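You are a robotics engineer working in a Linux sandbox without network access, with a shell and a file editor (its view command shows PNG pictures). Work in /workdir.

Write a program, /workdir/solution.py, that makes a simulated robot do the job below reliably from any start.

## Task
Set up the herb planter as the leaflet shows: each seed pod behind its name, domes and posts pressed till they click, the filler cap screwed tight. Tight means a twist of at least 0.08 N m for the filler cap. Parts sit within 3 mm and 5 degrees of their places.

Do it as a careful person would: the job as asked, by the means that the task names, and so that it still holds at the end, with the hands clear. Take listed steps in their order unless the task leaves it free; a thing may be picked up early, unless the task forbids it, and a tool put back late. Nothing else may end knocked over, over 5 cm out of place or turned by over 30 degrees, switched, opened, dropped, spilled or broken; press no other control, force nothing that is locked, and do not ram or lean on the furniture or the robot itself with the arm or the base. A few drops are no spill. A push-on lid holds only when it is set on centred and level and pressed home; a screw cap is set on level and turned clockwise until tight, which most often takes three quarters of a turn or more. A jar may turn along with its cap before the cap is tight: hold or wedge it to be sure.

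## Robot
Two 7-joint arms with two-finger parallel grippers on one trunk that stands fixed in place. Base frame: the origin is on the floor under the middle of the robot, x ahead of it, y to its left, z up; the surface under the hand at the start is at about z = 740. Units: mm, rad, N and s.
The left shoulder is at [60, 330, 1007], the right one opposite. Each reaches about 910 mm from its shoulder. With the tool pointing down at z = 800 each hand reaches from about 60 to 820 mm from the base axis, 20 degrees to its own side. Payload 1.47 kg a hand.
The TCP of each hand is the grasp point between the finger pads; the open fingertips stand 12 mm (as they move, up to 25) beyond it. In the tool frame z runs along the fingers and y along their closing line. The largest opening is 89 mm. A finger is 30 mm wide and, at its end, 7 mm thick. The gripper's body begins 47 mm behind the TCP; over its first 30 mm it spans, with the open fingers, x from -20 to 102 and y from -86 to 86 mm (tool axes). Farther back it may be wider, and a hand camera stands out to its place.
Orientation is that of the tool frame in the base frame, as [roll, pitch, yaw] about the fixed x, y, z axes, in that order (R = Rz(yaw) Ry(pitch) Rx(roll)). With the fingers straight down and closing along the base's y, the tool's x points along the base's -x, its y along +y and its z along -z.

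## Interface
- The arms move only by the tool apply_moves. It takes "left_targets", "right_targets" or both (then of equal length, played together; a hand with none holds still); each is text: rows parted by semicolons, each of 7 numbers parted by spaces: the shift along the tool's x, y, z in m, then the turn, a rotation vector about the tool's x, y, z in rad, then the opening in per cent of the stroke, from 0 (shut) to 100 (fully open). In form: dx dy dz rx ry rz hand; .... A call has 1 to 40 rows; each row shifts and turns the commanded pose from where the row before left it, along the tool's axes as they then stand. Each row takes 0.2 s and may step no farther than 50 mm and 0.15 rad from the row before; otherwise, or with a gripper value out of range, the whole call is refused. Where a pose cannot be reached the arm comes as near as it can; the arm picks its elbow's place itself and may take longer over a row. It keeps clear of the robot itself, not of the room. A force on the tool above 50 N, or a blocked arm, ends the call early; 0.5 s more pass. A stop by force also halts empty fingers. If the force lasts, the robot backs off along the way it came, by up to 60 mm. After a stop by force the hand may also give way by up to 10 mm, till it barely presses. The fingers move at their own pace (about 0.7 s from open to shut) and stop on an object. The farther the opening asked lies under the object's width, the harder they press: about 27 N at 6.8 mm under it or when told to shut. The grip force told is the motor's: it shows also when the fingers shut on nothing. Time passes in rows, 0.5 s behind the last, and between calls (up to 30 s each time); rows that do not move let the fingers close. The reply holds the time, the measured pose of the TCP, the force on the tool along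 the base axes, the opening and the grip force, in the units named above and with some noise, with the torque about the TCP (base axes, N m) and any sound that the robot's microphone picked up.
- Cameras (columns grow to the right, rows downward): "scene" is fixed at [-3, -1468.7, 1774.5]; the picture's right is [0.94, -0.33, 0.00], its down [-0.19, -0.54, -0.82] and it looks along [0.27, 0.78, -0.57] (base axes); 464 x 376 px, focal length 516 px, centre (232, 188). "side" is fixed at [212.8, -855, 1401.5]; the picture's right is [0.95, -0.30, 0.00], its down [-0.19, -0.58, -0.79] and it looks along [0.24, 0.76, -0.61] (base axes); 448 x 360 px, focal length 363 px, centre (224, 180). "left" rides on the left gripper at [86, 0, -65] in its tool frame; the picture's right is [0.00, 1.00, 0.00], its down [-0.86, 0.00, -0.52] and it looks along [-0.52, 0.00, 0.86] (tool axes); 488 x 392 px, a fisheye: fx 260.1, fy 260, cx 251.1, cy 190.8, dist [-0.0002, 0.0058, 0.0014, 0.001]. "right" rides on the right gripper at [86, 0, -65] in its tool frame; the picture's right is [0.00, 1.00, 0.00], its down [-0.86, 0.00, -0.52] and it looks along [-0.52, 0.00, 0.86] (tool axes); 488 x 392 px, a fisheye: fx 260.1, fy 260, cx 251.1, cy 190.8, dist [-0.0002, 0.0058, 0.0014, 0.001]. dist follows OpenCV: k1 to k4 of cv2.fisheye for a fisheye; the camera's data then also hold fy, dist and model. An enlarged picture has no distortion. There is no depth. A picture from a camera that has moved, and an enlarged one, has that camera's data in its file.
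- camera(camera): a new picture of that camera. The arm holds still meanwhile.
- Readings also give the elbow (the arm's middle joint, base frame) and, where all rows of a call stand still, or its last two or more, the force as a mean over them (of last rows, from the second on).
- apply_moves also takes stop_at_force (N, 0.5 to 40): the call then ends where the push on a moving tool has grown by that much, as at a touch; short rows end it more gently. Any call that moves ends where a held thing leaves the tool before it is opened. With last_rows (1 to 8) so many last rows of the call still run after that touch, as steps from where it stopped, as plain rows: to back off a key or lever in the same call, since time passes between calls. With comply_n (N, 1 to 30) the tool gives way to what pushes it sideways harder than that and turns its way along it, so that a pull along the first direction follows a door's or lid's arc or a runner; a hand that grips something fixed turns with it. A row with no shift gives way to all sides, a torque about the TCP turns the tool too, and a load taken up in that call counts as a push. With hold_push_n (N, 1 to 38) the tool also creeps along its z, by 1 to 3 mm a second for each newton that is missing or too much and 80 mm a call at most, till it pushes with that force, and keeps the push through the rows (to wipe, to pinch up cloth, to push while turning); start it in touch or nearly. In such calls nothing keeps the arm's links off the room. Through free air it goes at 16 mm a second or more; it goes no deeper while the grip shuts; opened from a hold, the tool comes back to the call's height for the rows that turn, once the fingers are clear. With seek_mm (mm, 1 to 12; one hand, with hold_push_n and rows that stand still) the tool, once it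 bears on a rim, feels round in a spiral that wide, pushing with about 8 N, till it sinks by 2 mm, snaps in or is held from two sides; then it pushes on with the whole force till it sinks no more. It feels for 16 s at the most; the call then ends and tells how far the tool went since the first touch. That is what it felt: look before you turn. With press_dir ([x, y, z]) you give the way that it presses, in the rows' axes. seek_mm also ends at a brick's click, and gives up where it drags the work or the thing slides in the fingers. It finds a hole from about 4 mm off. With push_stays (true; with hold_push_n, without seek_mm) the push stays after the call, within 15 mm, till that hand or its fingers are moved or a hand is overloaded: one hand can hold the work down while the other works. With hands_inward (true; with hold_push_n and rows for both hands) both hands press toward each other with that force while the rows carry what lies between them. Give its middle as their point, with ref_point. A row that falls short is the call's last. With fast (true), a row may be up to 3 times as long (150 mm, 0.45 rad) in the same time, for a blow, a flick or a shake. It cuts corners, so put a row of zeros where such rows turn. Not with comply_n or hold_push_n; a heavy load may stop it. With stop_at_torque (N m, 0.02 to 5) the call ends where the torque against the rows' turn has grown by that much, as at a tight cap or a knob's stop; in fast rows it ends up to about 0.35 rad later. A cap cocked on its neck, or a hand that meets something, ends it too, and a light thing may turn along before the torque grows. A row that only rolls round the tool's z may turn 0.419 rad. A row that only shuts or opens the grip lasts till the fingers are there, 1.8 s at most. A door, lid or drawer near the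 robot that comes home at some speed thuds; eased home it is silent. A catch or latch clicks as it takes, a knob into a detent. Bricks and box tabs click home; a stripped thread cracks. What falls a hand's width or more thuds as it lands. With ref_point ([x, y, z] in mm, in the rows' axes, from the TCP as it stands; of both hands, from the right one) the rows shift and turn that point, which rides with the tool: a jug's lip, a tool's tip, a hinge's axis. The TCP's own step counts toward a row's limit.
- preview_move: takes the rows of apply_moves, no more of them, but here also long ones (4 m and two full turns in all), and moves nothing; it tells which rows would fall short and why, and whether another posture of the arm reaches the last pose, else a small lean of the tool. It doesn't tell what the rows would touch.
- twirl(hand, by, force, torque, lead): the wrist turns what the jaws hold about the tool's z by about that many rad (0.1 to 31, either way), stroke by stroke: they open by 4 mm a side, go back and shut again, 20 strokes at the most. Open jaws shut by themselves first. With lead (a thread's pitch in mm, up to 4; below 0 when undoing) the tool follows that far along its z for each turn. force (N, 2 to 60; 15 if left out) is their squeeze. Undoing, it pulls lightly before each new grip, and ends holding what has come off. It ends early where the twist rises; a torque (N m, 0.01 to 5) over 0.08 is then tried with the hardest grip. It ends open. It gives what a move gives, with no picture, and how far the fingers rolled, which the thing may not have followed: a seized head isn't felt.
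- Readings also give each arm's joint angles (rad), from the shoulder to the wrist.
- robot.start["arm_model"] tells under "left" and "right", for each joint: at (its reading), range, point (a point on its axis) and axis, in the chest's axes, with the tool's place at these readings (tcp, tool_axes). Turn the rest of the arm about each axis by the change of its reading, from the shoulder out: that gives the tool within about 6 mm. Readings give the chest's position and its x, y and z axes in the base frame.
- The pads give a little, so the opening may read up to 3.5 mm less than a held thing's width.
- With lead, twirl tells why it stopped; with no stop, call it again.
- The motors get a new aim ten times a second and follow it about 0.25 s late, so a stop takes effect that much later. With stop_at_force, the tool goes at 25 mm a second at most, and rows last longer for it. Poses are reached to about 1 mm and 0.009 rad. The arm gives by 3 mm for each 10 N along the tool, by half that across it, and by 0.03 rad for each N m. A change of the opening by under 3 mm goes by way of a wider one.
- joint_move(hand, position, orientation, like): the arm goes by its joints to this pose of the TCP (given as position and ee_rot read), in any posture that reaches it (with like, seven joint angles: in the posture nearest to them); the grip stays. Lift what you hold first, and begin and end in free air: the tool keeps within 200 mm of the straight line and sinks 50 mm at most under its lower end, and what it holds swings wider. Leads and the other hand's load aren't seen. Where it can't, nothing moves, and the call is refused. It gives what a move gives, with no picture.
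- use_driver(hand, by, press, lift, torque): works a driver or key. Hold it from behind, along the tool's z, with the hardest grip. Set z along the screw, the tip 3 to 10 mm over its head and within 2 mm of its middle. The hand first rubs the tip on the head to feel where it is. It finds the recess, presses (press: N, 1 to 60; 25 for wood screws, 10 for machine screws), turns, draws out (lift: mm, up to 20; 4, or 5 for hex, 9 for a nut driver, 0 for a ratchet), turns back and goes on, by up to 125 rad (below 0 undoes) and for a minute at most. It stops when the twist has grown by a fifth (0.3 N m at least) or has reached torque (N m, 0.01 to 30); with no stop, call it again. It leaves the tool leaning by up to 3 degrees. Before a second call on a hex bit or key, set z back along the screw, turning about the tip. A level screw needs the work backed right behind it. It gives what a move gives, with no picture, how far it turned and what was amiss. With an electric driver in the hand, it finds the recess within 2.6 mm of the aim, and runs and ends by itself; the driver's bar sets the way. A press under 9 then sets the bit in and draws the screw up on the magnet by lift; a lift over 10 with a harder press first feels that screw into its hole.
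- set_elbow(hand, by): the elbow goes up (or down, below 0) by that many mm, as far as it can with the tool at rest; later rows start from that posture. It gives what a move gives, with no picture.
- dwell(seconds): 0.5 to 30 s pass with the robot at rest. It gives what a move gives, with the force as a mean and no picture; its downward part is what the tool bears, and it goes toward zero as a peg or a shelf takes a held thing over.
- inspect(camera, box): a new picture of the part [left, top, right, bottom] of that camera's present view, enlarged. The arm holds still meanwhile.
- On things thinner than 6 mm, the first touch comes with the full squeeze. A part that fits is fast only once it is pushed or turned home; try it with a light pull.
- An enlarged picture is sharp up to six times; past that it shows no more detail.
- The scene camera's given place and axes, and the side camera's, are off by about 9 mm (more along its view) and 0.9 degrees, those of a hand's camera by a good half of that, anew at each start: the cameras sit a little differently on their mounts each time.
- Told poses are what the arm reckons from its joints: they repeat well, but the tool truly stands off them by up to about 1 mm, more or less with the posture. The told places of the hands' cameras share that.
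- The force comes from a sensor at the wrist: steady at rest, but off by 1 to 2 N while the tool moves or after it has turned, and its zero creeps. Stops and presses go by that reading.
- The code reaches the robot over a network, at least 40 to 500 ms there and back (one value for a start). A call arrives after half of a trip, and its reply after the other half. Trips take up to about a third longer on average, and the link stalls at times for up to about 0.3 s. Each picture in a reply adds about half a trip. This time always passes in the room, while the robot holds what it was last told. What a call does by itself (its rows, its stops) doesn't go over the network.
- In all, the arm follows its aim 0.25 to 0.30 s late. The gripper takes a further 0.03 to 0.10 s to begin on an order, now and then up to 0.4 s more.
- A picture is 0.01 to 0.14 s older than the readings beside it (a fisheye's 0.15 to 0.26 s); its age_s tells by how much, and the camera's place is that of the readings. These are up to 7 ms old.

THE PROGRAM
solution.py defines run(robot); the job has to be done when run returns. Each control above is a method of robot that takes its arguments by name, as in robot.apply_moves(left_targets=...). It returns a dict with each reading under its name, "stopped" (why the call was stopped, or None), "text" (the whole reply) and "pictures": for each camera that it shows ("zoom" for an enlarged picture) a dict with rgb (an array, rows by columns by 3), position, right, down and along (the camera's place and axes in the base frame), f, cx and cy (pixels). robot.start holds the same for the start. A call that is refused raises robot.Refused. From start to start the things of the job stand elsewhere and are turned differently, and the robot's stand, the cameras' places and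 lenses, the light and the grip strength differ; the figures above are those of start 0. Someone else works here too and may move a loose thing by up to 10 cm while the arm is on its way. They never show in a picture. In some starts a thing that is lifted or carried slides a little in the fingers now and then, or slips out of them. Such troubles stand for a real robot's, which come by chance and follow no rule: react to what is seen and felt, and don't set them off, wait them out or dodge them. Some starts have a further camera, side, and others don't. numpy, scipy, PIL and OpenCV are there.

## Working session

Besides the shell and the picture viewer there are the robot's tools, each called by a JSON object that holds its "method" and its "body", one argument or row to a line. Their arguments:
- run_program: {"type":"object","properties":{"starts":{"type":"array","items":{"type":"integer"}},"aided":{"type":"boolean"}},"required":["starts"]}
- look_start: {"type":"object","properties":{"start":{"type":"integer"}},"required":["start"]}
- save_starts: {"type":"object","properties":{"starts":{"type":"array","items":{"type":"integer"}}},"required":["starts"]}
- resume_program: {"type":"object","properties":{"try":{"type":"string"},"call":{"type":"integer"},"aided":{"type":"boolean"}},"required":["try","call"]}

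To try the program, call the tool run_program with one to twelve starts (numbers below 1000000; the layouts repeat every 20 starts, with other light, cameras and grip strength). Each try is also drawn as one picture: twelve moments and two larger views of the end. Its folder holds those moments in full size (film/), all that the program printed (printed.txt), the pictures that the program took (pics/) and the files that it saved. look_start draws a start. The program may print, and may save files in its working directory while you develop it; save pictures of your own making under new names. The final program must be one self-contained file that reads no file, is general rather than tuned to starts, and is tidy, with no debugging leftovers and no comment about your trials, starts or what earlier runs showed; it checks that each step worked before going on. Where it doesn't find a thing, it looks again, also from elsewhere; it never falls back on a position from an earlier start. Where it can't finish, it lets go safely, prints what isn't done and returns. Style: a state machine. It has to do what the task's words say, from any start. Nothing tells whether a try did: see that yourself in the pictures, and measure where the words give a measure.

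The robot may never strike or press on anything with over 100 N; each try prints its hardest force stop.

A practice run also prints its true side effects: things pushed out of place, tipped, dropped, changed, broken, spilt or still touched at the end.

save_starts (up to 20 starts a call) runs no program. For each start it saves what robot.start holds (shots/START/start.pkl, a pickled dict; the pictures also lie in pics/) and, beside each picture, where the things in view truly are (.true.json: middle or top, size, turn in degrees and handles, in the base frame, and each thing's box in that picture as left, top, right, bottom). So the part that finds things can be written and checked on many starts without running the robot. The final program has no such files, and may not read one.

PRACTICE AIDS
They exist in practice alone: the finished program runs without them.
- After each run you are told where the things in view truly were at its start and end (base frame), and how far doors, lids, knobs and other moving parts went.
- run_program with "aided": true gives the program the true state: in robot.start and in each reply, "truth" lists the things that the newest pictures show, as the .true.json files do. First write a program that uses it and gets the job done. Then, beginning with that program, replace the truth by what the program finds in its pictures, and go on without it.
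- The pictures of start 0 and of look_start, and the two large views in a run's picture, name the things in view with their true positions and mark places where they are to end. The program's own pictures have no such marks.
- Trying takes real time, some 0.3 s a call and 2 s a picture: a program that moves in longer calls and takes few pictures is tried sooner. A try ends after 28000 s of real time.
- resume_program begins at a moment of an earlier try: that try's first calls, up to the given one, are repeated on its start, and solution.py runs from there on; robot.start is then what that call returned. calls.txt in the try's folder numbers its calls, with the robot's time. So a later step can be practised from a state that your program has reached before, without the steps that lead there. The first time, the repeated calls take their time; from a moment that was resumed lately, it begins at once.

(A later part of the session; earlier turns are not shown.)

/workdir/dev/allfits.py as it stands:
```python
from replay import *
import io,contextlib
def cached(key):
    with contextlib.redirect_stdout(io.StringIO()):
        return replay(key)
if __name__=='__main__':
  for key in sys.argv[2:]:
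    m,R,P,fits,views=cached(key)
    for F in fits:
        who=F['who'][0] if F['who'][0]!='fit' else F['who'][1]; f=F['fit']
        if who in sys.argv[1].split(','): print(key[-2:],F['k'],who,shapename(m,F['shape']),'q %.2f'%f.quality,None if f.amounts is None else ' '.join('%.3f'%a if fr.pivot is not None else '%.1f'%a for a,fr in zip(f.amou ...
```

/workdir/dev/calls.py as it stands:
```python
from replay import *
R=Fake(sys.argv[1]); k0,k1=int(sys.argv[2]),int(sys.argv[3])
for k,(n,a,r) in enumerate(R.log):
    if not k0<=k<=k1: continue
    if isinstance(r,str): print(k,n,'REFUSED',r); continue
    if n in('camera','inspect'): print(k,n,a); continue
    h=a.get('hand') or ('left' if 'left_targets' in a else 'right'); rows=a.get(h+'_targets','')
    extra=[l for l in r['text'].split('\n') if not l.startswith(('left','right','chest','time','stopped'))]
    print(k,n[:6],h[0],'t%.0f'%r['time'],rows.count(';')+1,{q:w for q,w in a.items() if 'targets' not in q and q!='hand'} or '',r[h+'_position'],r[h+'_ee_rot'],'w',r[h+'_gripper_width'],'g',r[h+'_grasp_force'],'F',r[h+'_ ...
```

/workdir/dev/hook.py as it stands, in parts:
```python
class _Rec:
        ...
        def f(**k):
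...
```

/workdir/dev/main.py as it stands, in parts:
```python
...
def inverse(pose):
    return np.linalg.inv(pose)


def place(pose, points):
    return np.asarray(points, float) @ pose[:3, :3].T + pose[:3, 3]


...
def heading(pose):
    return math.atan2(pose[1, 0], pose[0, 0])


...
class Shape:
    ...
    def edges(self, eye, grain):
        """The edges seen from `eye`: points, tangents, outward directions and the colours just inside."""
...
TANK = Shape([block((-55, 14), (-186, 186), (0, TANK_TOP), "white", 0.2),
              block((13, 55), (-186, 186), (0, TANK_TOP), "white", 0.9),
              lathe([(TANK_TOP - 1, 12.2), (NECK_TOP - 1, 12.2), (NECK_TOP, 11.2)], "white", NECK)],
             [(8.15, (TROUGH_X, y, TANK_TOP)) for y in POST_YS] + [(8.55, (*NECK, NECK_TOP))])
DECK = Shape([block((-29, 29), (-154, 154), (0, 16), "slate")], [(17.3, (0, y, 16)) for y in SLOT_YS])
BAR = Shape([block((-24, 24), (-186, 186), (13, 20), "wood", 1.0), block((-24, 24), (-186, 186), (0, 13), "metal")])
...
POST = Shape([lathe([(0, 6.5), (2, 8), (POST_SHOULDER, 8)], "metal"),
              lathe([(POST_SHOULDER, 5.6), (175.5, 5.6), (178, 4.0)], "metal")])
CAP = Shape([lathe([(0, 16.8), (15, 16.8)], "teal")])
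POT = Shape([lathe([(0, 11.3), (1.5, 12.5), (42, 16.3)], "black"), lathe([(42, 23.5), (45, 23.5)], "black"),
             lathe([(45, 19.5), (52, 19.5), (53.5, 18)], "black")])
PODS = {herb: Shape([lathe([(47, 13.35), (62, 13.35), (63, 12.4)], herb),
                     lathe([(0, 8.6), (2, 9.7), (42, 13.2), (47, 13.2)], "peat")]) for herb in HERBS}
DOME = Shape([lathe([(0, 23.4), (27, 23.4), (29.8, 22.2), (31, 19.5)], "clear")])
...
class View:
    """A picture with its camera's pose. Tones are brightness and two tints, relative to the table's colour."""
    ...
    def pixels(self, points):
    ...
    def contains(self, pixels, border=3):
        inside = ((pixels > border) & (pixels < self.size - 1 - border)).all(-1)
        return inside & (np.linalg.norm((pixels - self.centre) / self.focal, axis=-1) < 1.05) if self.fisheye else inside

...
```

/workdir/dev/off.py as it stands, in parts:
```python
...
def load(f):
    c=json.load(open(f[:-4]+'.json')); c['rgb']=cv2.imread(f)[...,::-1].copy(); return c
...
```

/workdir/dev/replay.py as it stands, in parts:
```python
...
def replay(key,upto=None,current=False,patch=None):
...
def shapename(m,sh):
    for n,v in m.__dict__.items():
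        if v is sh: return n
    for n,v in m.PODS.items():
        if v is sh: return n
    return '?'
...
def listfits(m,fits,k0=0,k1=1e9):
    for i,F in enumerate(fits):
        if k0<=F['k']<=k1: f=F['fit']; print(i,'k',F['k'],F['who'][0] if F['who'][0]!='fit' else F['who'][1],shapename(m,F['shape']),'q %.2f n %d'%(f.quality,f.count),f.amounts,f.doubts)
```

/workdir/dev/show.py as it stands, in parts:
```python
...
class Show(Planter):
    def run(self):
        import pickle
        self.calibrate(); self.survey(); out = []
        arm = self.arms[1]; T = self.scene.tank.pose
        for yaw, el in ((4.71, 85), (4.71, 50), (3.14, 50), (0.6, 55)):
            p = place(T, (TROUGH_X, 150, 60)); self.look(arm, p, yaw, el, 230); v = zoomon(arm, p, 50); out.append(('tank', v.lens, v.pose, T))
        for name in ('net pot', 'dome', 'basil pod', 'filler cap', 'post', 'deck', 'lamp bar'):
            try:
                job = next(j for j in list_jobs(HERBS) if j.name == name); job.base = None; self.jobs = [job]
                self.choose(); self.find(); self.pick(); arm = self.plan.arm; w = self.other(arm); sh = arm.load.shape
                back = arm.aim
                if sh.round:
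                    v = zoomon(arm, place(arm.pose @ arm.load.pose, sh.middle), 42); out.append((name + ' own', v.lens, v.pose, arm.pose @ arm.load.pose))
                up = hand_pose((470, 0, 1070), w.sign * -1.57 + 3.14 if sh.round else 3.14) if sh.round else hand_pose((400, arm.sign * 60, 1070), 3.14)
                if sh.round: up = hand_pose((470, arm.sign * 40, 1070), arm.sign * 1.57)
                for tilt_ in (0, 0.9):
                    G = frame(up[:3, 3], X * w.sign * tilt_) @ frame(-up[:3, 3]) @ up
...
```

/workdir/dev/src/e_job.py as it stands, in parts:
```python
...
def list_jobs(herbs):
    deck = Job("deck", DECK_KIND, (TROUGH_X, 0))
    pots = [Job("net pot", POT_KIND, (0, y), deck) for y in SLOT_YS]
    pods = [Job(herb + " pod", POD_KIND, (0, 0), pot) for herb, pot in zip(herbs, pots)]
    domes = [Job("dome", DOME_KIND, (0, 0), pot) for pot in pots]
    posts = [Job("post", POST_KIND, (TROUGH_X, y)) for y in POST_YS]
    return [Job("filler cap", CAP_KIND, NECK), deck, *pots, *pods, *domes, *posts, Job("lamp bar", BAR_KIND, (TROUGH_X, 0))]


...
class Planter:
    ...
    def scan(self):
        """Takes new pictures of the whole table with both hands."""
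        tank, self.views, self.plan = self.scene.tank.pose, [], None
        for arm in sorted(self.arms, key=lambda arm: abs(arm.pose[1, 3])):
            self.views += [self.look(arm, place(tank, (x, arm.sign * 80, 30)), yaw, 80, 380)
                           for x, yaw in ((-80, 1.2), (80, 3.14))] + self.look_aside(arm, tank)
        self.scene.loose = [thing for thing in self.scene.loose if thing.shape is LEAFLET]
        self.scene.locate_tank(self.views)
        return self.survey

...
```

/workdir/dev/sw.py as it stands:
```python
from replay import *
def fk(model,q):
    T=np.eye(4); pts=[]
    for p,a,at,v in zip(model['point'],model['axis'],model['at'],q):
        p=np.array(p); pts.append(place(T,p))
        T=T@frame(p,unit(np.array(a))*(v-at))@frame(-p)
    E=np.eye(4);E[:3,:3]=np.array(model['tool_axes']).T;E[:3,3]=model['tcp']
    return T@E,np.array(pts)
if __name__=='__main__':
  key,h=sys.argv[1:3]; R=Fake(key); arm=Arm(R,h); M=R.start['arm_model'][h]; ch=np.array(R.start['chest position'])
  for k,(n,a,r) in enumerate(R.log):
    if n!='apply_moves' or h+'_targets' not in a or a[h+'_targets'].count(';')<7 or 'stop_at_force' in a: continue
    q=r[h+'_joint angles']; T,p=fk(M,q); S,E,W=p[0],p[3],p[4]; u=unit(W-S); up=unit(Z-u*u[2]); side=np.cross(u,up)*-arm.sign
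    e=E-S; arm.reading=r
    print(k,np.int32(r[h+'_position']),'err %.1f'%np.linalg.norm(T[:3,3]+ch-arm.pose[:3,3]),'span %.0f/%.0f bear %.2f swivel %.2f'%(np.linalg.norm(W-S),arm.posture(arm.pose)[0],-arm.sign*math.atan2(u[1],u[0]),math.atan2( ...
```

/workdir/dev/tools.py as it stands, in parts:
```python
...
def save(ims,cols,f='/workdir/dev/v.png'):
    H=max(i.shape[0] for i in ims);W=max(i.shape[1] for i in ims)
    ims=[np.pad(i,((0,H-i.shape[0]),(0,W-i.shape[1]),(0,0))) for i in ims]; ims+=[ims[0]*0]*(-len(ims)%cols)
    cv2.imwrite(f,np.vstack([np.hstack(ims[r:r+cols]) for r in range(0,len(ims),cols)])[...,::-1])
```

{"method": "run_program", "body": {
  "starts": [6]
}}

```text
start 6: the program crashed; ended at 99 s after 43 calls; force stops 0; side effects: none; picture: runs/014_start6/film.png
truly, at the start (base frame, mm): planter tank middle [431.0, -18.0, 775.0], turned -84.0 degrees; planting deck middle [309.0, -46.0, 748.0], turned -92.0 degrees; net pot middle [373.0, 245.0, 767.0], turned -69.0 degrees; basil seed pod middle [645.0, -275.0, 772.0], turned -119.0 degrees; net pot middle [469.0, 296.0, 767.0], turned -91.0 degrees; sage seed pod middle [527.0, -249.0, 772.0], turned -70.0 degrees; net pot middle [479.0, 459.0, 767.0], turned -9.0 degrees; thyme seed pod middle [617.0, -344.0, 772.0], turned -107.0 degrees; net pot middle [555.0, 370.0, 767.0], turned 91.0 degrees; mint seed pod middle [564.0, -304.0, 772.0], turned -105.0 degrees; net pot middle [732.0, 257.0, 767.0], turned 79.0 degrees; chives seed pod middle [504.0, -412.0, 772.0], turned -17.0 degrees; lamp bar middle [587.0, -13.0, 750.0], turned -89.0 degrees; grow dome middle [314.0, -265.0, 755.0], turned -87.0 degrees; grow dome middle [363.0, -343.0, 755.0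], turned -110.0 degrees; grow dome middle [372.0, -433.0, 755.0], turned -23.0 degrees
truly, at the end (base frame, mm): planter tank middle [431.0, -18.0, 775.0], turned -84.0 degrees; planting deck middle [309.0, -46.0, 748.0], turned -92.0 degrees; net pot middle [373.0, 245.0, 767.0], turned -69.0 degrees; basil seed pod middle [645.0, -275.0, 772.0], turned -119.0 degrees; net pot middle [469.0, 296.0, 767.0], turned -91.0 degrees; sage seed pod middle [527.0, -249.0, 772.0], turned -70.0 degrees; net pot middle [479.0, 459.0, 767.0], turned -9.0 degrees; thyme seed pod middle [617.0, -344.0, 772.0], turned -107.0 degrees; net pot middle [555.0, 370.0, 767.0], turned 91.0 degrees; mint seed pod middle [564.0, -304.0, 772.0], turned -105.0 degrees; net pot middle [732.0, 257.0, 767.0], turned 79.0 degrees; chives seed pod middle [504.0, -412.0, 772.0], turned -17.0 degrees; lamp bar middle [587.0, -13.0, 750.0], turned -89.0 degrees; grow dome middle [314.0, -265.0, 755.0], turned -87.0 degrees; grow dome middle [363.0, -343.0, 755.0], turned -110.0 degrees; grow dome middle [372.0, -433.0, 755.0], turned -23.0 degrees
real 131 cpu 23 calls 44
Traceback (most recent call last):
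  File "solution.py", line 1449, in run
    _run(rec)
    ~~~~^^^^^
  File "solution.py", line 1415, in run
    Show(robot).run()
    ~~~~~~~~~~~~~~~^^
  File "solution.py", line 1391, in run
    self.choose(); self.find(); self.pick(); arm = self.plan.arm; w = self.other(arm); sh = arm.load.shape
    ~~~~~~~~~~~^^
  File "solution.py", line 1203, in choose
    rated = [way for part in self.scene.named(self.job.name) for arm in self.arms for way in self.ways(part, arm)]
                                                                                             ~~~~~~~~~^^^^^^^^^^^
  File "solution.py", line 1122, in ways
    around_seat = surface_points(thing for thing in self.scene.things(part) if kind not in (CAP_KIND, DECK_KIND)
  File "solution.py", line 240, in surface_points
    return np.vstack([np.zeros((0, 3)), *(place(thing.pose, thing.shape.surface) for thing in things)])
                     ^^^^^^^^^^^^^^^^^^^^^^^^^^^^^^^^^^^^^^^^^^^^^^^^^^^^^^^^^^^^^^^^^^^^^^^^^^^^^^^^^
  File "solution.py", line 240, in <genexpr>
    return np.vstack([np.zeros((0, 3)), *(place(thing.pose, thing.shape.surface) for thing in things)])
                                                                                              ^^^^^^
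  File "solution.py", line 1123, in <genexpr>
    and not (kind.drop and thing is job.base.part))
                                    ^^^^^^^^^^^^^
AttributeError: 'NoneType' object has no attribute 'part'
```

```bash
cd /workdir/dev; sed -i "s/job.base = None; self.jobs = \[job\]/job.base = Job('x', job.kind, (0, 0), None, self.scene.tank); self.jobs = [job]/" show.py; cat src/*.py show.py hook.py > ../solution.py; echo "RESUME = ('014_start6', 43)" >> ../solution.py; python -m py_compile ../solution.py; python calls.py 014 0 43 | grep -i joint_ | cut -c1-300; python sw.py 014 left | cut -c1-120;  python sw.py 014 right | cut -c1-120
```

```text
17 joint_ r t34 1 {'position': [330.0, -580.0, 1080.0], 'like': [0.1, -0.5, -0.7, 2.1, -0.3, 1.5, -1.4], 'orientation': [3.141592653589793, 2.220446049250313e-16, 0.9415926535897929]} [329.4, -580.8, 1080.3] [-3.14, 0.0, 0.941] w 88.7 g 0.0 F [-2.4, 2.4, -3.6] Tz -0.01  
40 joint_ l t95 1 {'position': [330.0, 580.0, 1080.0], 'like': [0.1, -0.5, -0.7, 2.1, -0.3, 1.5, -1.4], 'orientation': [3.141592653589793, 2.220446049250313e-16, -0.9415926535897929]} [330.1, 580.6, 1079.9] [-3.142, 0.0, -0.944] w 88.7 g 0.0 F [5.2, 2.8, -2.7] Tz 0.02  
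1 [ 329  580 1080] err 0.5 span 436/433 bear -0.82 swivel 0.41 [ 0.1 -0.5 -0.6  2.1 -0.3  1.5 -1.4]
18 [ 329    7 1001] err 0.7 span 415/416 bear 0.91 swivel -0.02 [ 0.8 -0.2  0.1  2.2 -0.1  1.2 -1.9]
20 [ 424   39 1023] err 0.7 span 416/416 bear 0.54 swivel 0.01 [ 0.6 -0.2 -0.1  2.2  0.4  1.  -1.2]
22 [ 426   39 1023] err 0.3 span 400/402 bear 0.80 swivel -0.14 [ 0.3 -0.3  0.5  2.2 -0.2  0.9  0.8]
24 [ 426   82 1019] err 0.9 span 474/475 bear 0.67 swivel -0.02 [ 0.1 -0.   0.6  1.9 -0.1  1.4  2.3]
26 [ 618  305 1044] err 0.4 span 441/441 bear 0.05 swivel -0.01 [-0.1 -0.1  0.1  2.1 -0.   0.7  0.1]
28 [ 413  332 1044] err 0.4 span 399/401 bear -0.32 swivel 0.17 [ 0.1 -0.4 -0.3  2.2  0.3  1.4 -1.9]
30 [400  94 925] err 0.6 span 451/446 bear 0.90 swivel -1.10 [-1.1 -1.   1.5  2.   0.6  1.5  1.7]
36 [439 123 922] err 0.6 span 427/425 bear 0.50 swivel -0.26 [-1.3 -0.2  1.6  2.1  0.3  1.2  0.2]
39 [ 329  580 1079] err 0.3 span 433/433 bear -0.75 swivel -0.03 [-0.8 -0.4  0.1  2.1  0.   1.4 -1.7]
41 [366 114 925] err 0.2 span 337/337 bear 0.63 swivel 0.06 [ 0.8 -0.3 -0.2  2.5 -0.1  1.  -1.8]
6 [ 438  -74 1028] err 0.5 span 420/419 bear 0.45 swivel -0.03 [ 0.3 -0.2  0.1  2.1  0.4  1.1 -1.3]
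8 [ 438  -74 1028] err 0.7 span 388/390 bear 0.74 swivel -0.27 [-0.  -0.4  0.6  2.3  0.   0.9  0.6]
10 [ 438 -115 1024] err 0.2 span 468/469 bear 0.62 swivel -0.10 [-0.4 -0.1  0.9  1.9 -0.1  1.4  2.1]
12 [ 621 -351 1057] err 0.4 span 452/453 bear -0.04 swivel -0.02 [-0.4 -0.1  0.4  2.   0.1  0.7 -0.1]
14 [ 421 -366 1057] err 0.9 span 425/426 bear -0.38 swivel 0.01 [-0.3 -0.3 -0.   2.1  0.4  1.5 -2. ]
16 [ 329 -580 1080] err 0.2 span 433/433 bear -0.76 swivel 0.05 [-0.6 -0.4 -0.1  2.1 -0.   1.4 -1.7]
```

{"method": "resume_program", "body": {
  "try": "014_start6",
  "call": 43
}}

```text
start 6: the program ran to its end; ended at 438 s after 139 calls; force stops 0; side effects: none; picture: runs/015_start6/film.png
truly, at the start (base frame, mm): planter tank middle [431.0, -18.0, 775.0], turned -84.0 degrees; planting deck middle [309.0, -46.0, 748.0], turned -92.0 degrees; net pot middle [373.0, 245.0, 767.0], turned -69.0 degrees; basil seed pod middle [645.0, -275.0, 772.0], turned -119.0 degrees; net pot middle [469.0, 296.0, 767.0], turned -91.0 degrees; sage seed pod middle [527.0, -249.0, 772.0], turned -70.0 degrees; net pot middle [479.0, 459.0, 767.0], turned -9.0 degrees; thyme seed pod middle [617.0, -344.0, 772.0], turned -107.0 degrees; net pot middle [555.0, 370.0, 767.0], turned 91.0 degrees; mint seed pod middle [564.0, -304.0, 772.0], turned -105.0 degrees; net pot middle [732.0, 257.0, 767.0], turned 79.0 degrees; chives seed pod middle [504.0, -412.0, 772.0], turned -17.0 degrees; lamp bar middle [587.0, -13.0, 750.0], turned -89.0 degrees; grow dome middle [314.0, -265.0, 755.0], turned -87.0 degrees; grow dome middle [363.0, -343.0, 755.0], turned -110.0 degrees; grow dome middle [372.0, -433.0, 755.0], turned -23.0 degrees
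truly, at the end (base frame, mm): planter tank middle [431.0, -18.0, 775.0], turned -84.0 degrees; planting deck middle [309.0, -47.0, 748.0], turned -91.0 degrees; net pot middle [366.0, 336.0, 758.0], turned 134.0 degrees; basil seed pod middle [645.0, -275.0, 772.0], turned -120.0 degrees; net pot middle [471.0, 298.0, 767.0], turned -94.0 degrees; sage seed pod middle [527.0, -249.0, 772.0], turned -70.0 degrees; net pot middle [479.0, 459.0, 767.0], turned -9.0 degrees; thyme seed pod middle [617.0, -344.0, 772.0], turned -107.0 degrees; net pot middle [555.0, 370.0, 767.0], turned 91.0 degrees; mint seed pod middle [564.0, -304.0, 772.0], turned -105.0 degrees; net pot middle [732.0, 257.0, 767.0], turned 79.0 degrees; chives seed pod middle [504.0, -412.0, 772.0], turned -17.0 degrees; lamp bar middle [587.0, -13.0, 750.0], turned -89.0 degrees; grow dome middle [314.0, -265.0, 755.0], turned -87.0 degrees; grow dome middle [363.0, -343.0, 755.0], turned -110.0 degrees; grow dome middle [372.0, -433.0, 755.0], turned -23.0 degrees
43 --- live
real 531 cpu 28 calls 183
```

```bash
cd /workdir/dev; python calls.py 015 43 70 | cut -c1-200; cat > s1.py <<'E'
from tools import *
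out=pickle.load(open('/workdir/runs/015_start6/show.pkl','rb'))
SH={'tank':TANK,'net pot':POT,'dome':DOME,'basil pod':PODS['basil'],'filler cap':CAP,'post':POST,'deck':DECK,'lamp bar':BAR}
def mk(i):
    n,lens,pose,P=out[i]; v=View(lens,pose,np.eye(4),88); return n,v,SH[n.replace(' own','')],P
if __name__=='__main__':
    ims=[]
    for i in map(int,sys.argv[1:]):
        n,v,sh,P=mk(i); im=np.uint8(255*(v.lens['rgb']/255.)**.6).copy()
        e=sh.edges(place(inverse(P),v.eye),10/v.focal[0]); px=v.pixels(place(P,e[0]))
        for p in px[v.contains(px)]: cv2.circle(im,tuple(np.int32(p*4)),3,(255,0,255),-1,cv2.LINE_AA,2)
        cv2.putText(im,'%d %s'%(i,n),(3,14),0,.5,(255,255,0),1); ims.append(im)
    print([(i,o[0]) for i,o in enumerate(out)]); save(ims,4)
E
python s1.py 0 1 2 3 4 5 6 7 8 9 10 11
```

```text
43 inspect {'camera': 'left', 'box': [195, 133, 308, 246]}
44 apply_ l t120 14  [329.6, 580.3, 1080.2] [3.14, 0.004, -0.942] w 88.7 g 0.0 F [5.1, 2.8, -2.6] Tz 0.03  
45 apply_ r t126 23  [373.3, 245.1, 865.0] [-3.138, 0.003, 1.569] w 60.8 g 0.1 F [-1.6, 2.1, -3.0] Tz -0.01  
46 camera {'camera': 'right'}
47 apply_ r t127 3  [374.1, 244.8, 820.5] [3.136, 0.0, 1.569] w 60.8 g 0.0 F [-1.8, 2.1, -3.0] Tz -0.01  
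48 apply_ r t130 7 {'stop_at_force': 5} [373.2, 244.9, 798.1] [-3.138, -0.004, 1.569] w 60.8 g 0.1 F [-0.1, 0.3, 0.0] Tz -0.01  
49 apply_ r t131 2  [373.2, 244.9, 798.4] [-3.138, -0.004, 1.569] w 46.8 g 27.7 F [-0.1, 0.2, 0.0] Tz -0.01  
50 apply_ r t133 4  [372.8, 244.6, 865.9] [-3.138, -0.002, 1.569] w 46.8 g 28.5 F [0.0, 0.2, 0.2] Tz 0.0  
51 inspect {'camera': 'right', 'box': [168, 160, 340, 333]}
52 apply_ r t136 11  [470.6, -39.4, 1070.7] [-3.141, 0.0, 1.569] w 46.4 g 27.0 F [0.3, 0.4, -0.1] Tz 0.0  
53 apply_ l t142 26  [476.0, 87.9, 1090.5] [3.136, 0.969, 1.562] w 88.7 g 0.1 F [4.6, 1.3, -3.0] Tz -0.55  
54 inspect {'camera': 'left', 'box': [205, 145, 296, 236]}
55 apply_ r t145 9  [470.3, -39.5, 1070.6] [3.138, -0.901, 1.578] w 46.4 g 26.3 F [-1.7, -1.0, 1.2] Tz -0.24  
56 apply_ l t146 3  [475.6, 113.6, 1102.2] [3.136, 0.969, 1.562] w 88.7 g 0.0 F [4.6, 0.9, -2.8] Tz -0.55  
57 inspect {'camera': 'left', 'box': [205, 144, 296, 236]}
58 apply_ l t152 26  [330.1, 579.4, 1079.9] [-3.142, -0.003, -0.937] w 88.7 g 0.0 F [5.2, 2.7, -2.8] Tz 0.01  
59 apply_ r t155 7  [470.3, -39.1, 1070.5] [-3.14, 0.0, 1.573] w 46.4 g 26.3 F [0.3, 0.2, -0.3] Tz -0.01  
60 apply_ r t158 11  [373.0, 244.9, 866.3] [-3.14, -0.002, 1.573] w 46.4 g 26.9 F [0.0, 0.2, -0.1] Tz 0.0  
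61 apply_ r t161 9 {'stop_at_force': 5} [373.4, 245.1, 816.4] [-3.14, -0.004, 1.573] w 0.0 g 22.9 F [0.0, 0.1, 0.1] Tz -0.02 stopped in row 8 (right hand): the held thing left the tool; the commanded 
62 apply_ r t162 2  [372.9, 244.8, 816.2] [-3.14, -0.002, 1.573] w 57.2 g 0.2 F [0.1, -0.2, 0.2] Tz 0.0  
63 apply_ r t163 2  [372.7, 244.0, 865.4] [-3.14, 0.0, 1.572] w 57.2 g 0.0 F [0.0, -0.2, 0.0] Tz 0.0  
64 apply_ r t170 23  [328.1, -578.8, 1082.3] [-3.141, 0.007, 0.939] w 57.2 g 0.0 F [-0.5, 0.6, -0.8] Tz 0.01  
65 apply_ l t176 23  [319.9, -266.5, 841.2] [3.141, -0.002, -1.562] w 60.8 g 0.0 F [4.1, 2.6, -1.7] Tz 0.02  
66 camera {'camera': 'left'}
67 apply_ l t177 3  [314.2, -264.0, 797.9] [3.141, -0.002, -1.571] w 60.8 g 0.0 F [4.4, 2.2, -2.0] Tz 0.01  
68 apply_ l t180 8 {'stop_at_force': 5} [314.7, -264.3, 771.3] [3.141, -0.002, -1.571] w 60.8 g 0.0 F [-0.2, -0.1, 0.3] Tz 0.01  
69 apply_ l t181 2  [314.8, -264.2, 771.4] [3.142, -0.002, -1.578] w 46.4 g 28.2 F [0.1, 0.1, 0.2] Tz 0.0  
70 apply_ l t182 4  [314.6, -263.9, 839.1] [3.142, -0.002, -1.578] w 46.4 g 27.8 F [0.2, 0.0, 0.0] Tz 0.01  
[(0, 'tank'), (1, 'tank'), (2, 'tank'), (3, 'tank'), (4, 'net pot own'), (5, 'net pot'), (6, 'net pot'), (7, 'dome own'), (8, 'dome'), (9, 'dome'), (10, 'basil pod own'), (11, 'basil pod'), (12, 'basil pod'), (13, 'filler cap own'), (14, 'filler cap'), (15, 'filler cap'), (16, 'post own'), (17, 'post'), (18, 'post'), (19, 'post'), (20, 'post'), (21, 'deck'), (22, 'deck'), (23, 'lamp bar'), (24, 'lamp bar')]
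```

View /workdir/dev/v.png

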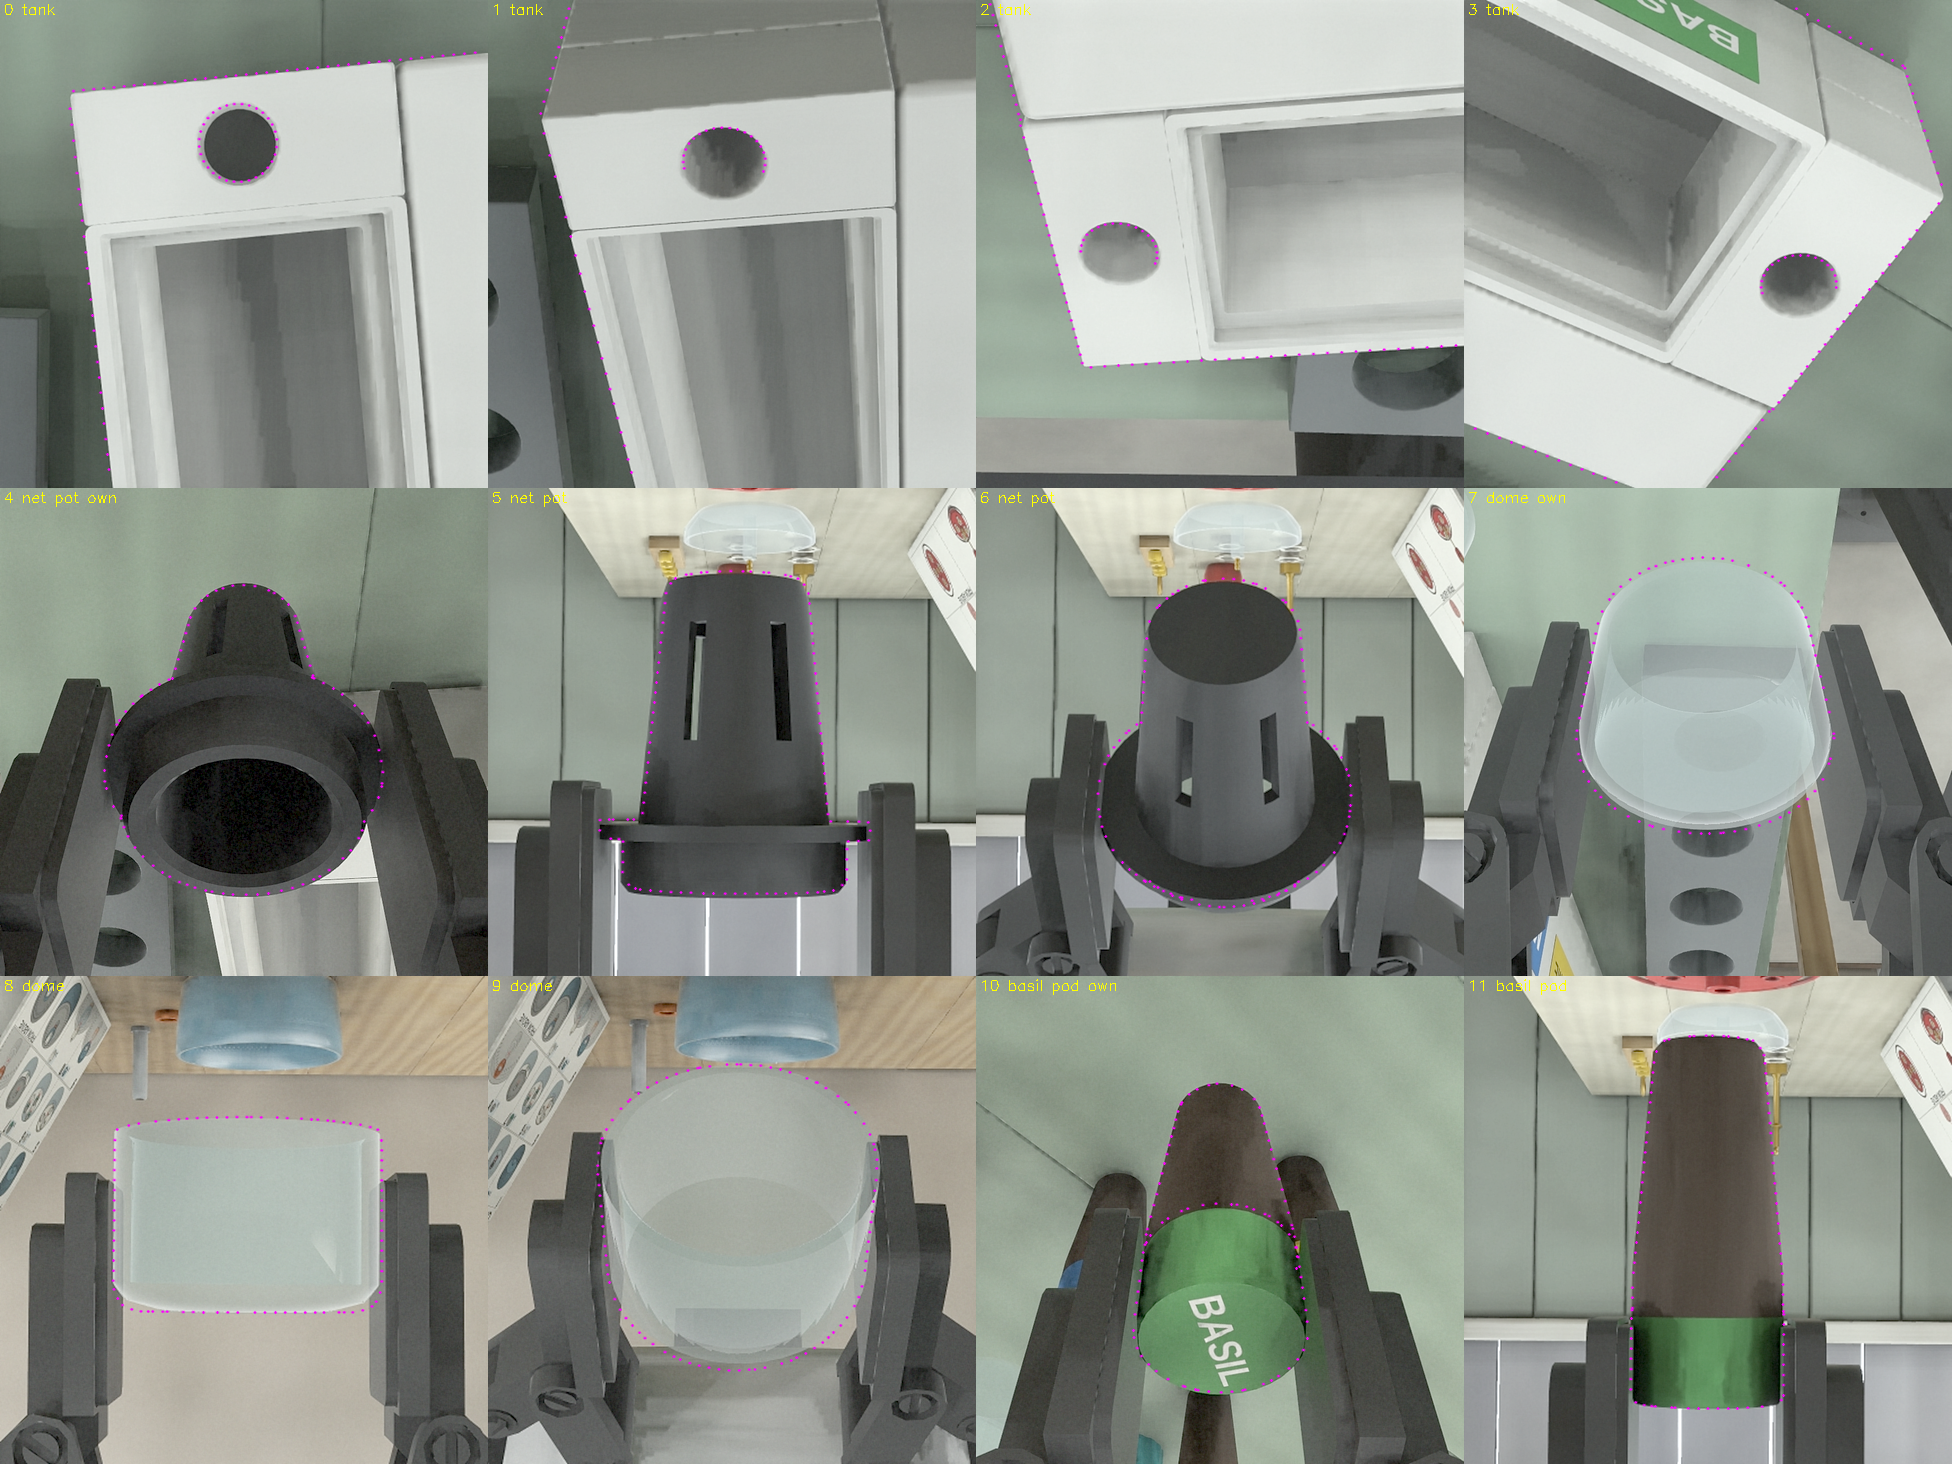

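```bash
cd /workdir/dev; python s1.py 13 14 15 16 17 18 19 20 21 22 23 24
```

```text
[(0, 'tank'), (1, 'tank'), (2, 'tank'), (3, 'tank'), (4, 'net pot own'), (5, 'net pot'), (6, 'net pot'), (7, 'dome own'), (8, 'dome'), (9, 'dome'), (10, 'basil pod own'), (11, 'basil pod'), (12, 'basil pod'), (13, 'filler cap own'), (14, 'filler cap'), (15, 'filler cap'), (16, 'post own'), (17, 'post'), (18, 'post'), (19, 'post'), (20, 'post'), (21, 'deck'), (22, 'deck'), (23, 'lamp bar'), (24, 'lamp bar')]
```

View /workdir/dev/v.png

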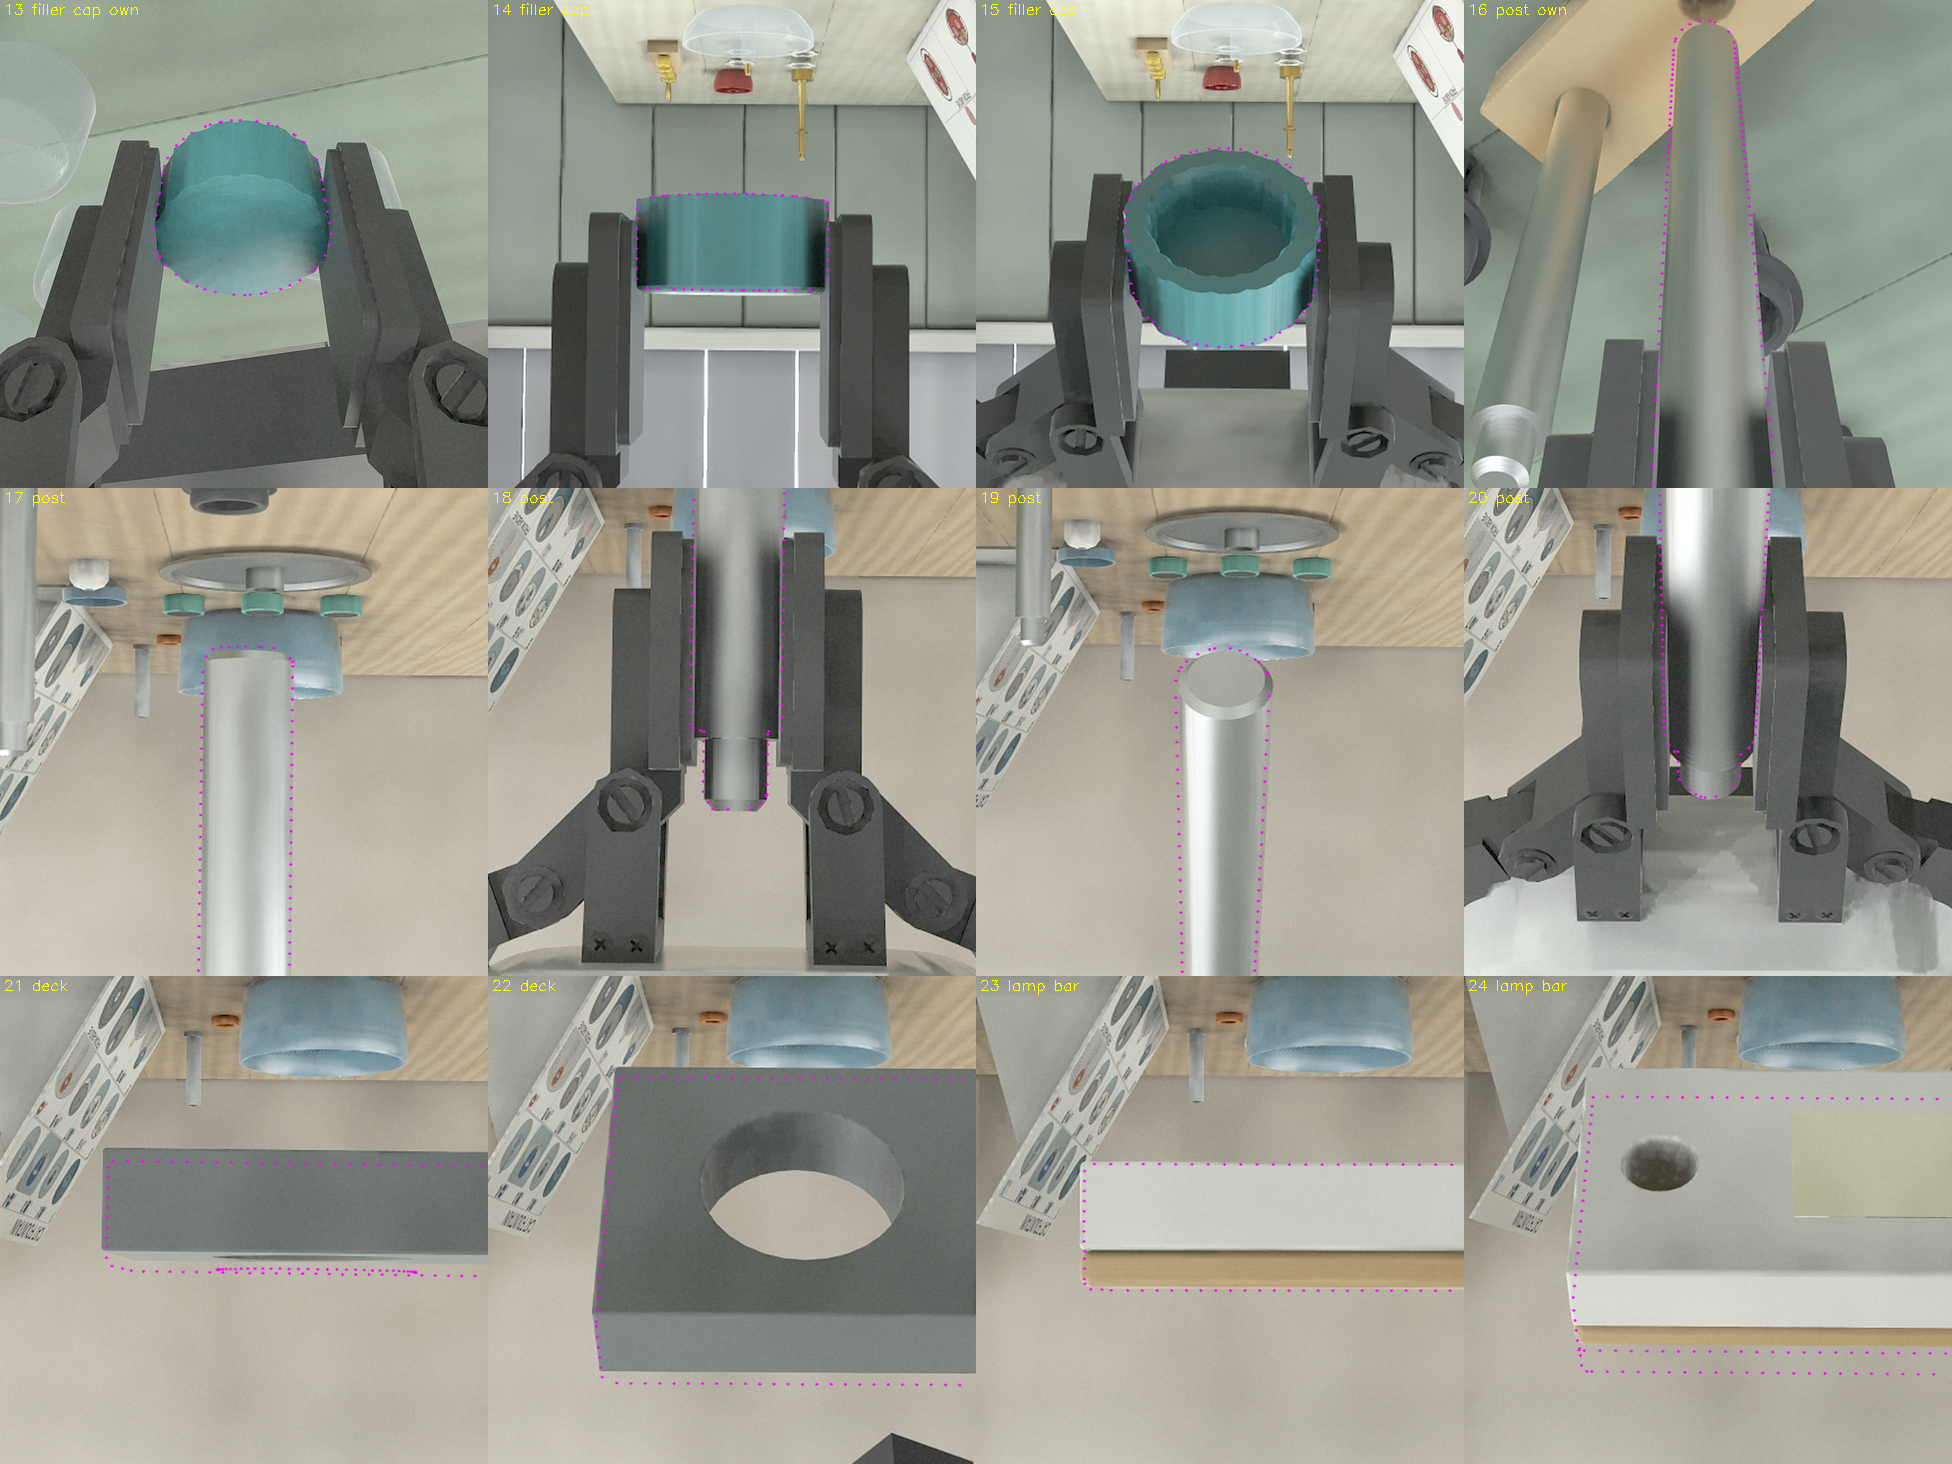

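```bash
cd /workdir/dev; python - <<'E'
from allfits import *
for key,upto in (('013_start7',115),('013_start0',125)):
    with contextlib.redirect_stdout(io.StringIO()): m,R,P,fits,views=replay(key,upto)
    for F in fits:
        who=F['who'][0] if F['who'][0]!='fit' else F['who'][1]; f=F['fit']
        if F['k']>30 and F['shape'] in (m.TANK,m.DECK) and f.quality>.5 and who!='locate_tank':
            print(F['k'],who,shapename(m,F['shape']),'q %.2f n %d'%(f.quality,f.count),f.pose[:3,3].round(1),'yaw %.4f'%heading(f.pose),'pitch %.4f'%f.pose[2,1],' '.join('%.4f'%a if fr.pivot is not None else '%.2f'%a for a,fr in zip(f.doubts,F['fr'])))
E
python calls.py 013_start7 50 102 | grep -A1 -B1 "stop_at" | cut -c1-170
```

```text
37 follow_tank TANK q 0.93 n 150 [518.9  -4.7 740.1] yaw -0.0454 pitch 0.0000 0.35 0.47 0.0023 0.40
45 find DECK q 0.96 n 271 [394.4 -30.3 740.4] yaw 3.0438 pitch 0.0000 0.11 0.22 0.0014 0.31
54 follow_tank TANK q 0.86 n 271 [520.2  -6.2 740.4] yaw -0.0514 pitch 0.0000 0.32 0.52 0.0025 0.44
54 watch DECK q 0.80 n 326 [498.2  -5.4 827.8] yaw 3.0988 pitch 0.0111 0.39 0.53 0.51 0.0050 0.0037
69 follow_tank TANK q 0.82 n 258 [520.   -5.6 740.5] yaw -0.0519 pitch 0.0000 0.33 0.52 0.0023 0.54
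69 watch DECK q 0.66 n 316 [499.4  -3.6 828.3] yaw 3.0944 pitch -0.0025 0.44 0.57 0.72 0.0068 0.0040
84 follow_tank TANK q 0.89 n 282 [520.3  -6.3 740.4] yaw -0.0529 pitch 0.0000 0.23 0.51 0.0019 0.44
84 watch DECK q 0.74 n 335 [499.7  -6.4 828.3] yaw 3.0827 pitch 0.0048 0.40 0.57 0.59 0.0054 0.0038
99 follow_tank TANK q 0.80 n 257 [519.9  -5.7 740.6] yaw -0.0522 pitch 0.0000 0.35 0.52 0.0025 0.52
99 watch DECK q 0.71 n 317 [499.2  -4.2 828.9] yaw 3.0874 pitch -0.0014 0.43 0.53 0.74 0.0068 0.0037
104 check DECK q 0.84 n 272 [499.2  -4.  793.2] yaw -0.0522 pitch 0.0000 0.14 0.24 0.41
113 follow_tank TANK q 0.97 n 64 [519.6  -6.4 740.5] yaw -0.0542 pitch 0.0000 0.42 0.67 0.0035 0.63
113 align DECK q 0.64 n 137 [499.1  -4.5 794.5] yaw -0.0542 pitch 0.0000 0.23 0.33
37 follow_tank TANK q 0.92 n 153 [473.5 -35.9 739. ] yaw 0.1567 pitch 0.0000 0.23 0.40 0.0017 0.34
46 find DECK q 0.97 n 269 [339.1 -78.5 739. ] yaw 0.0244 pitch 0.0000 0.10 0.19 0.0013 0.28
56 follow_tank TANK q 0.86 n 295 [474.5 -35.3 739.5] yaw 0.1537 pitch 0.0000 0.28 0.46 0.0019 0.48
56 watch DECK q 0.80 n 318 [453.8 -38.7 827.5] yaw 0.1621 pitch -0.0016 0.45 0.49 0.61 0.0059 0.0039
61 check DECK q 0.84 n 269 [454.5 -38.6 793.2] yaw 0.1537 pitch 0.0000 0.14 0.20 0.36
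70 follow_tank TANK q 0.82 n 92 [473.8 -36.6 739.1] yaw 0.1505 pitch 0.0000 0.39 0.79 0.0036 0.56
70 align DECK q 0.84 n 165 [454.  -39.3 793.1] yaw 0.1505 pitch 0.0000 0.14 0.22
83 follow_tank TANK q 0.85 n 100 [474.  -36.2 738.9] yaw 0.1501 pitch 0.0000 0.29 1.31 0.0026 0.52
83 align DECK q 0.90 n 163 [454.3 -38.7 792.9] yaw 0.1501 pitch 0.0000 0.14 0.21
96 follow_tank TANK q 0.88 n 108 [474.  -35.5 738.9] yaw 0.1499 pitch 0.0000 0.24 1.27 0.0021 0.48
96 align DECK q 0.92 n 161 [454.4 -38.9 792.9] yaw 0.1499 pitch 0.0000 0.14 0.22
109 follow_tank TANK q 0.90 n 115 [474.  -35.6 738.7] yaw 0.1505 pitch 0.0000 0.26 0.28 0.0020 0.49
109 align DECK q 0.89 n 157 [454.4 -38.7 792.7] yaw 0.1505 pitch 0.0000 0.16 0.17
122 follow_tank TANK q 0.98 n 135 [474.3 -35.4 738.7] yaw 0.1526 pitch 0.0000 0.20 0.18 0.0016 0.48
122 align DECK q 0.85 n 41 [454.6 -38.5 792.7] yaw 0.1526 pitch 0.0000 0.33 0.33
55 apply_ r t179 4  [499.0, -3.3, 832.5] [3.138, -0.007, 1.522] w 58.0 g 28.0 F [-0.4, 0.3, -0.8] Tz 0.0  
56 apply_ r t181 5 {'stop_at_force': 5} [498.9, -3.6, 828.1] [3.14, 0.0, 1.517] w 58.0 g 28.0 F [-0.3, -0.4, -0.8] Tz 0.0 stopped in row 4 (right hand): the force on the 
57 dwell r t183 1 {'seconds': 1.0} [499.0, -3.5, 828.4] [-3.141, -0.009, 1.517] w 58.0 g 28.0 F [-1.9, 0.3, -0.7] Tz -0.29  
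58 dwell r t184 1 {'seconds': 1.0} [499.1, -3.5, 828.4] [-3.141, -0.009, 1.517] w 58.0 g 27.9 F [-2.0, 0.5, -0.7] Tz -0.3  
59 apply_ r t186 4 {'stop_at_force': 15} [499.7, -2.9, 858.9] [3.14, -0.011, 1.526] w 58.0 g 28.1 F [0.0, 0.3, -0.5] Tz 0.01  
60 apply_ l t189 8  [530.8, 242.7, 999.9] [3.141, 0.189, 1.426] w 88.8 g 0.1 F [-1.5, 2.0, 3.9] Tz 0.05  
--
70 apply_ r t212 4  [498.8, -3.6, 832.3] [-3.142, -0.009, 1.526] w 58.0 g 27.7 F [0.1, -0.5, -0.9] Tz 0.01  
71 apply_ r t214 5 {'stop_at_force': 5} [500.3, -2.9, 829.6] [3.135, 0.0, 1.524] w 58.0 g 27.8 F [-0.3, -0.1, 0.3] Tz -0.01 stopped in row 4 (right hand): the force on th
72 dwell r t216 1 {'seconds': 1.0} [499.4, -3.4, 829.7] [3.136, -0.005, 1.524] w 58.0 g 27.9 F [-0.4, 0.4, -0.1] Tz 0.02  
73 dwell r t218 1 {'seconds': 1.0} [499.4, -3.4, 829.7] [3.136, -0.005, 1.524] w 58.0 g 27.7 F [-0.3, 0.1, 0.0] Tz 0.02  
74 apply_ r t220 3 {'stop_at_force': 15} [499.6, -3.7, 858.4] [3.137, -0.011, 1.523] w 58.0 g 28.2 F [0.2, 0.4, -0.6] Tz 0.0  
75 apply_ l t223 12  [576.2, 222.8, 1001.1] [-3.141, 0.187, 1.013] w 88.8 g 0.1 F [-1.8, 2.3, 4.4] Tz 0.07  
--
85 apply_ r t245 4  [499.1, -4.2, 832.6] [3.14, -0.016, 1.524] w 58.0 g 28.4 F [-0.1, 0.1, -0.2] Tz 0.01  
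86 apply_ r t247 5 {'stop_at_force': 5} [499.7, -4.2, 829.2] [3.14, -0.007, 1.518] w 58.0 g 27.9 F [0.0, 0.0, -1.3] Tz -0.02 stopped in row 4 (right hand): the force on t
87 dwell r t249 1 {'seconds': 1.0} [499.7, -4.2, 829.6] [3.14, -0.009, 1.518] w 58.0 g 27.5 F [0.0, 0.2, -1.2] Tz -0.02  
88 dwell r t250 1 {'seconds': 1.0} [499.7, -4.2, 829.6] [3.14, -0.009, 1.518] w 58.0 g 27.8 F [0.2, 0.1, -1.3] Tz -0.01  
89 apply_ r t252 3 {'stop_at_force': 15} [499.5, -4.2, 858.1] [3.14, -0.009, 1.518] w 58.0 g 28.0 F [-0.1, 0.0, -1.0] Tz 0.0  
90 apply_ l t255 6  [528.0, 243.2, 1001.1] [3.141, 0.188, 1.456] w 88.8 g 0.0 F [-1.5, 1.9, 3.6] Tz 0.04  
--
100 apply_ r t278 4  [499.4, -3.9, 832.1] [-3.14, -0.016, 1.518] w 58.0 g 27.6 F [0.2, -0.1, -0.7] Tz 0.0  
101 apply_ r t280 5 {'stop_at_force': 5} [499.3, -3.7, 823.6] [-3.141, -0.013, 1.518] w 58.0 g 27.8 F [-0.1, -0.1, -0.3] Tz 0.01 stopped in row 5 (right hand): the force 
102 apply_ r t281 2  [499.3, -3.6, 823.6] [-3.141, -0.013, 1.518] w 68.3 g 0.0 F [0.0, -0.2, -0.4] Tz 0.0  
```

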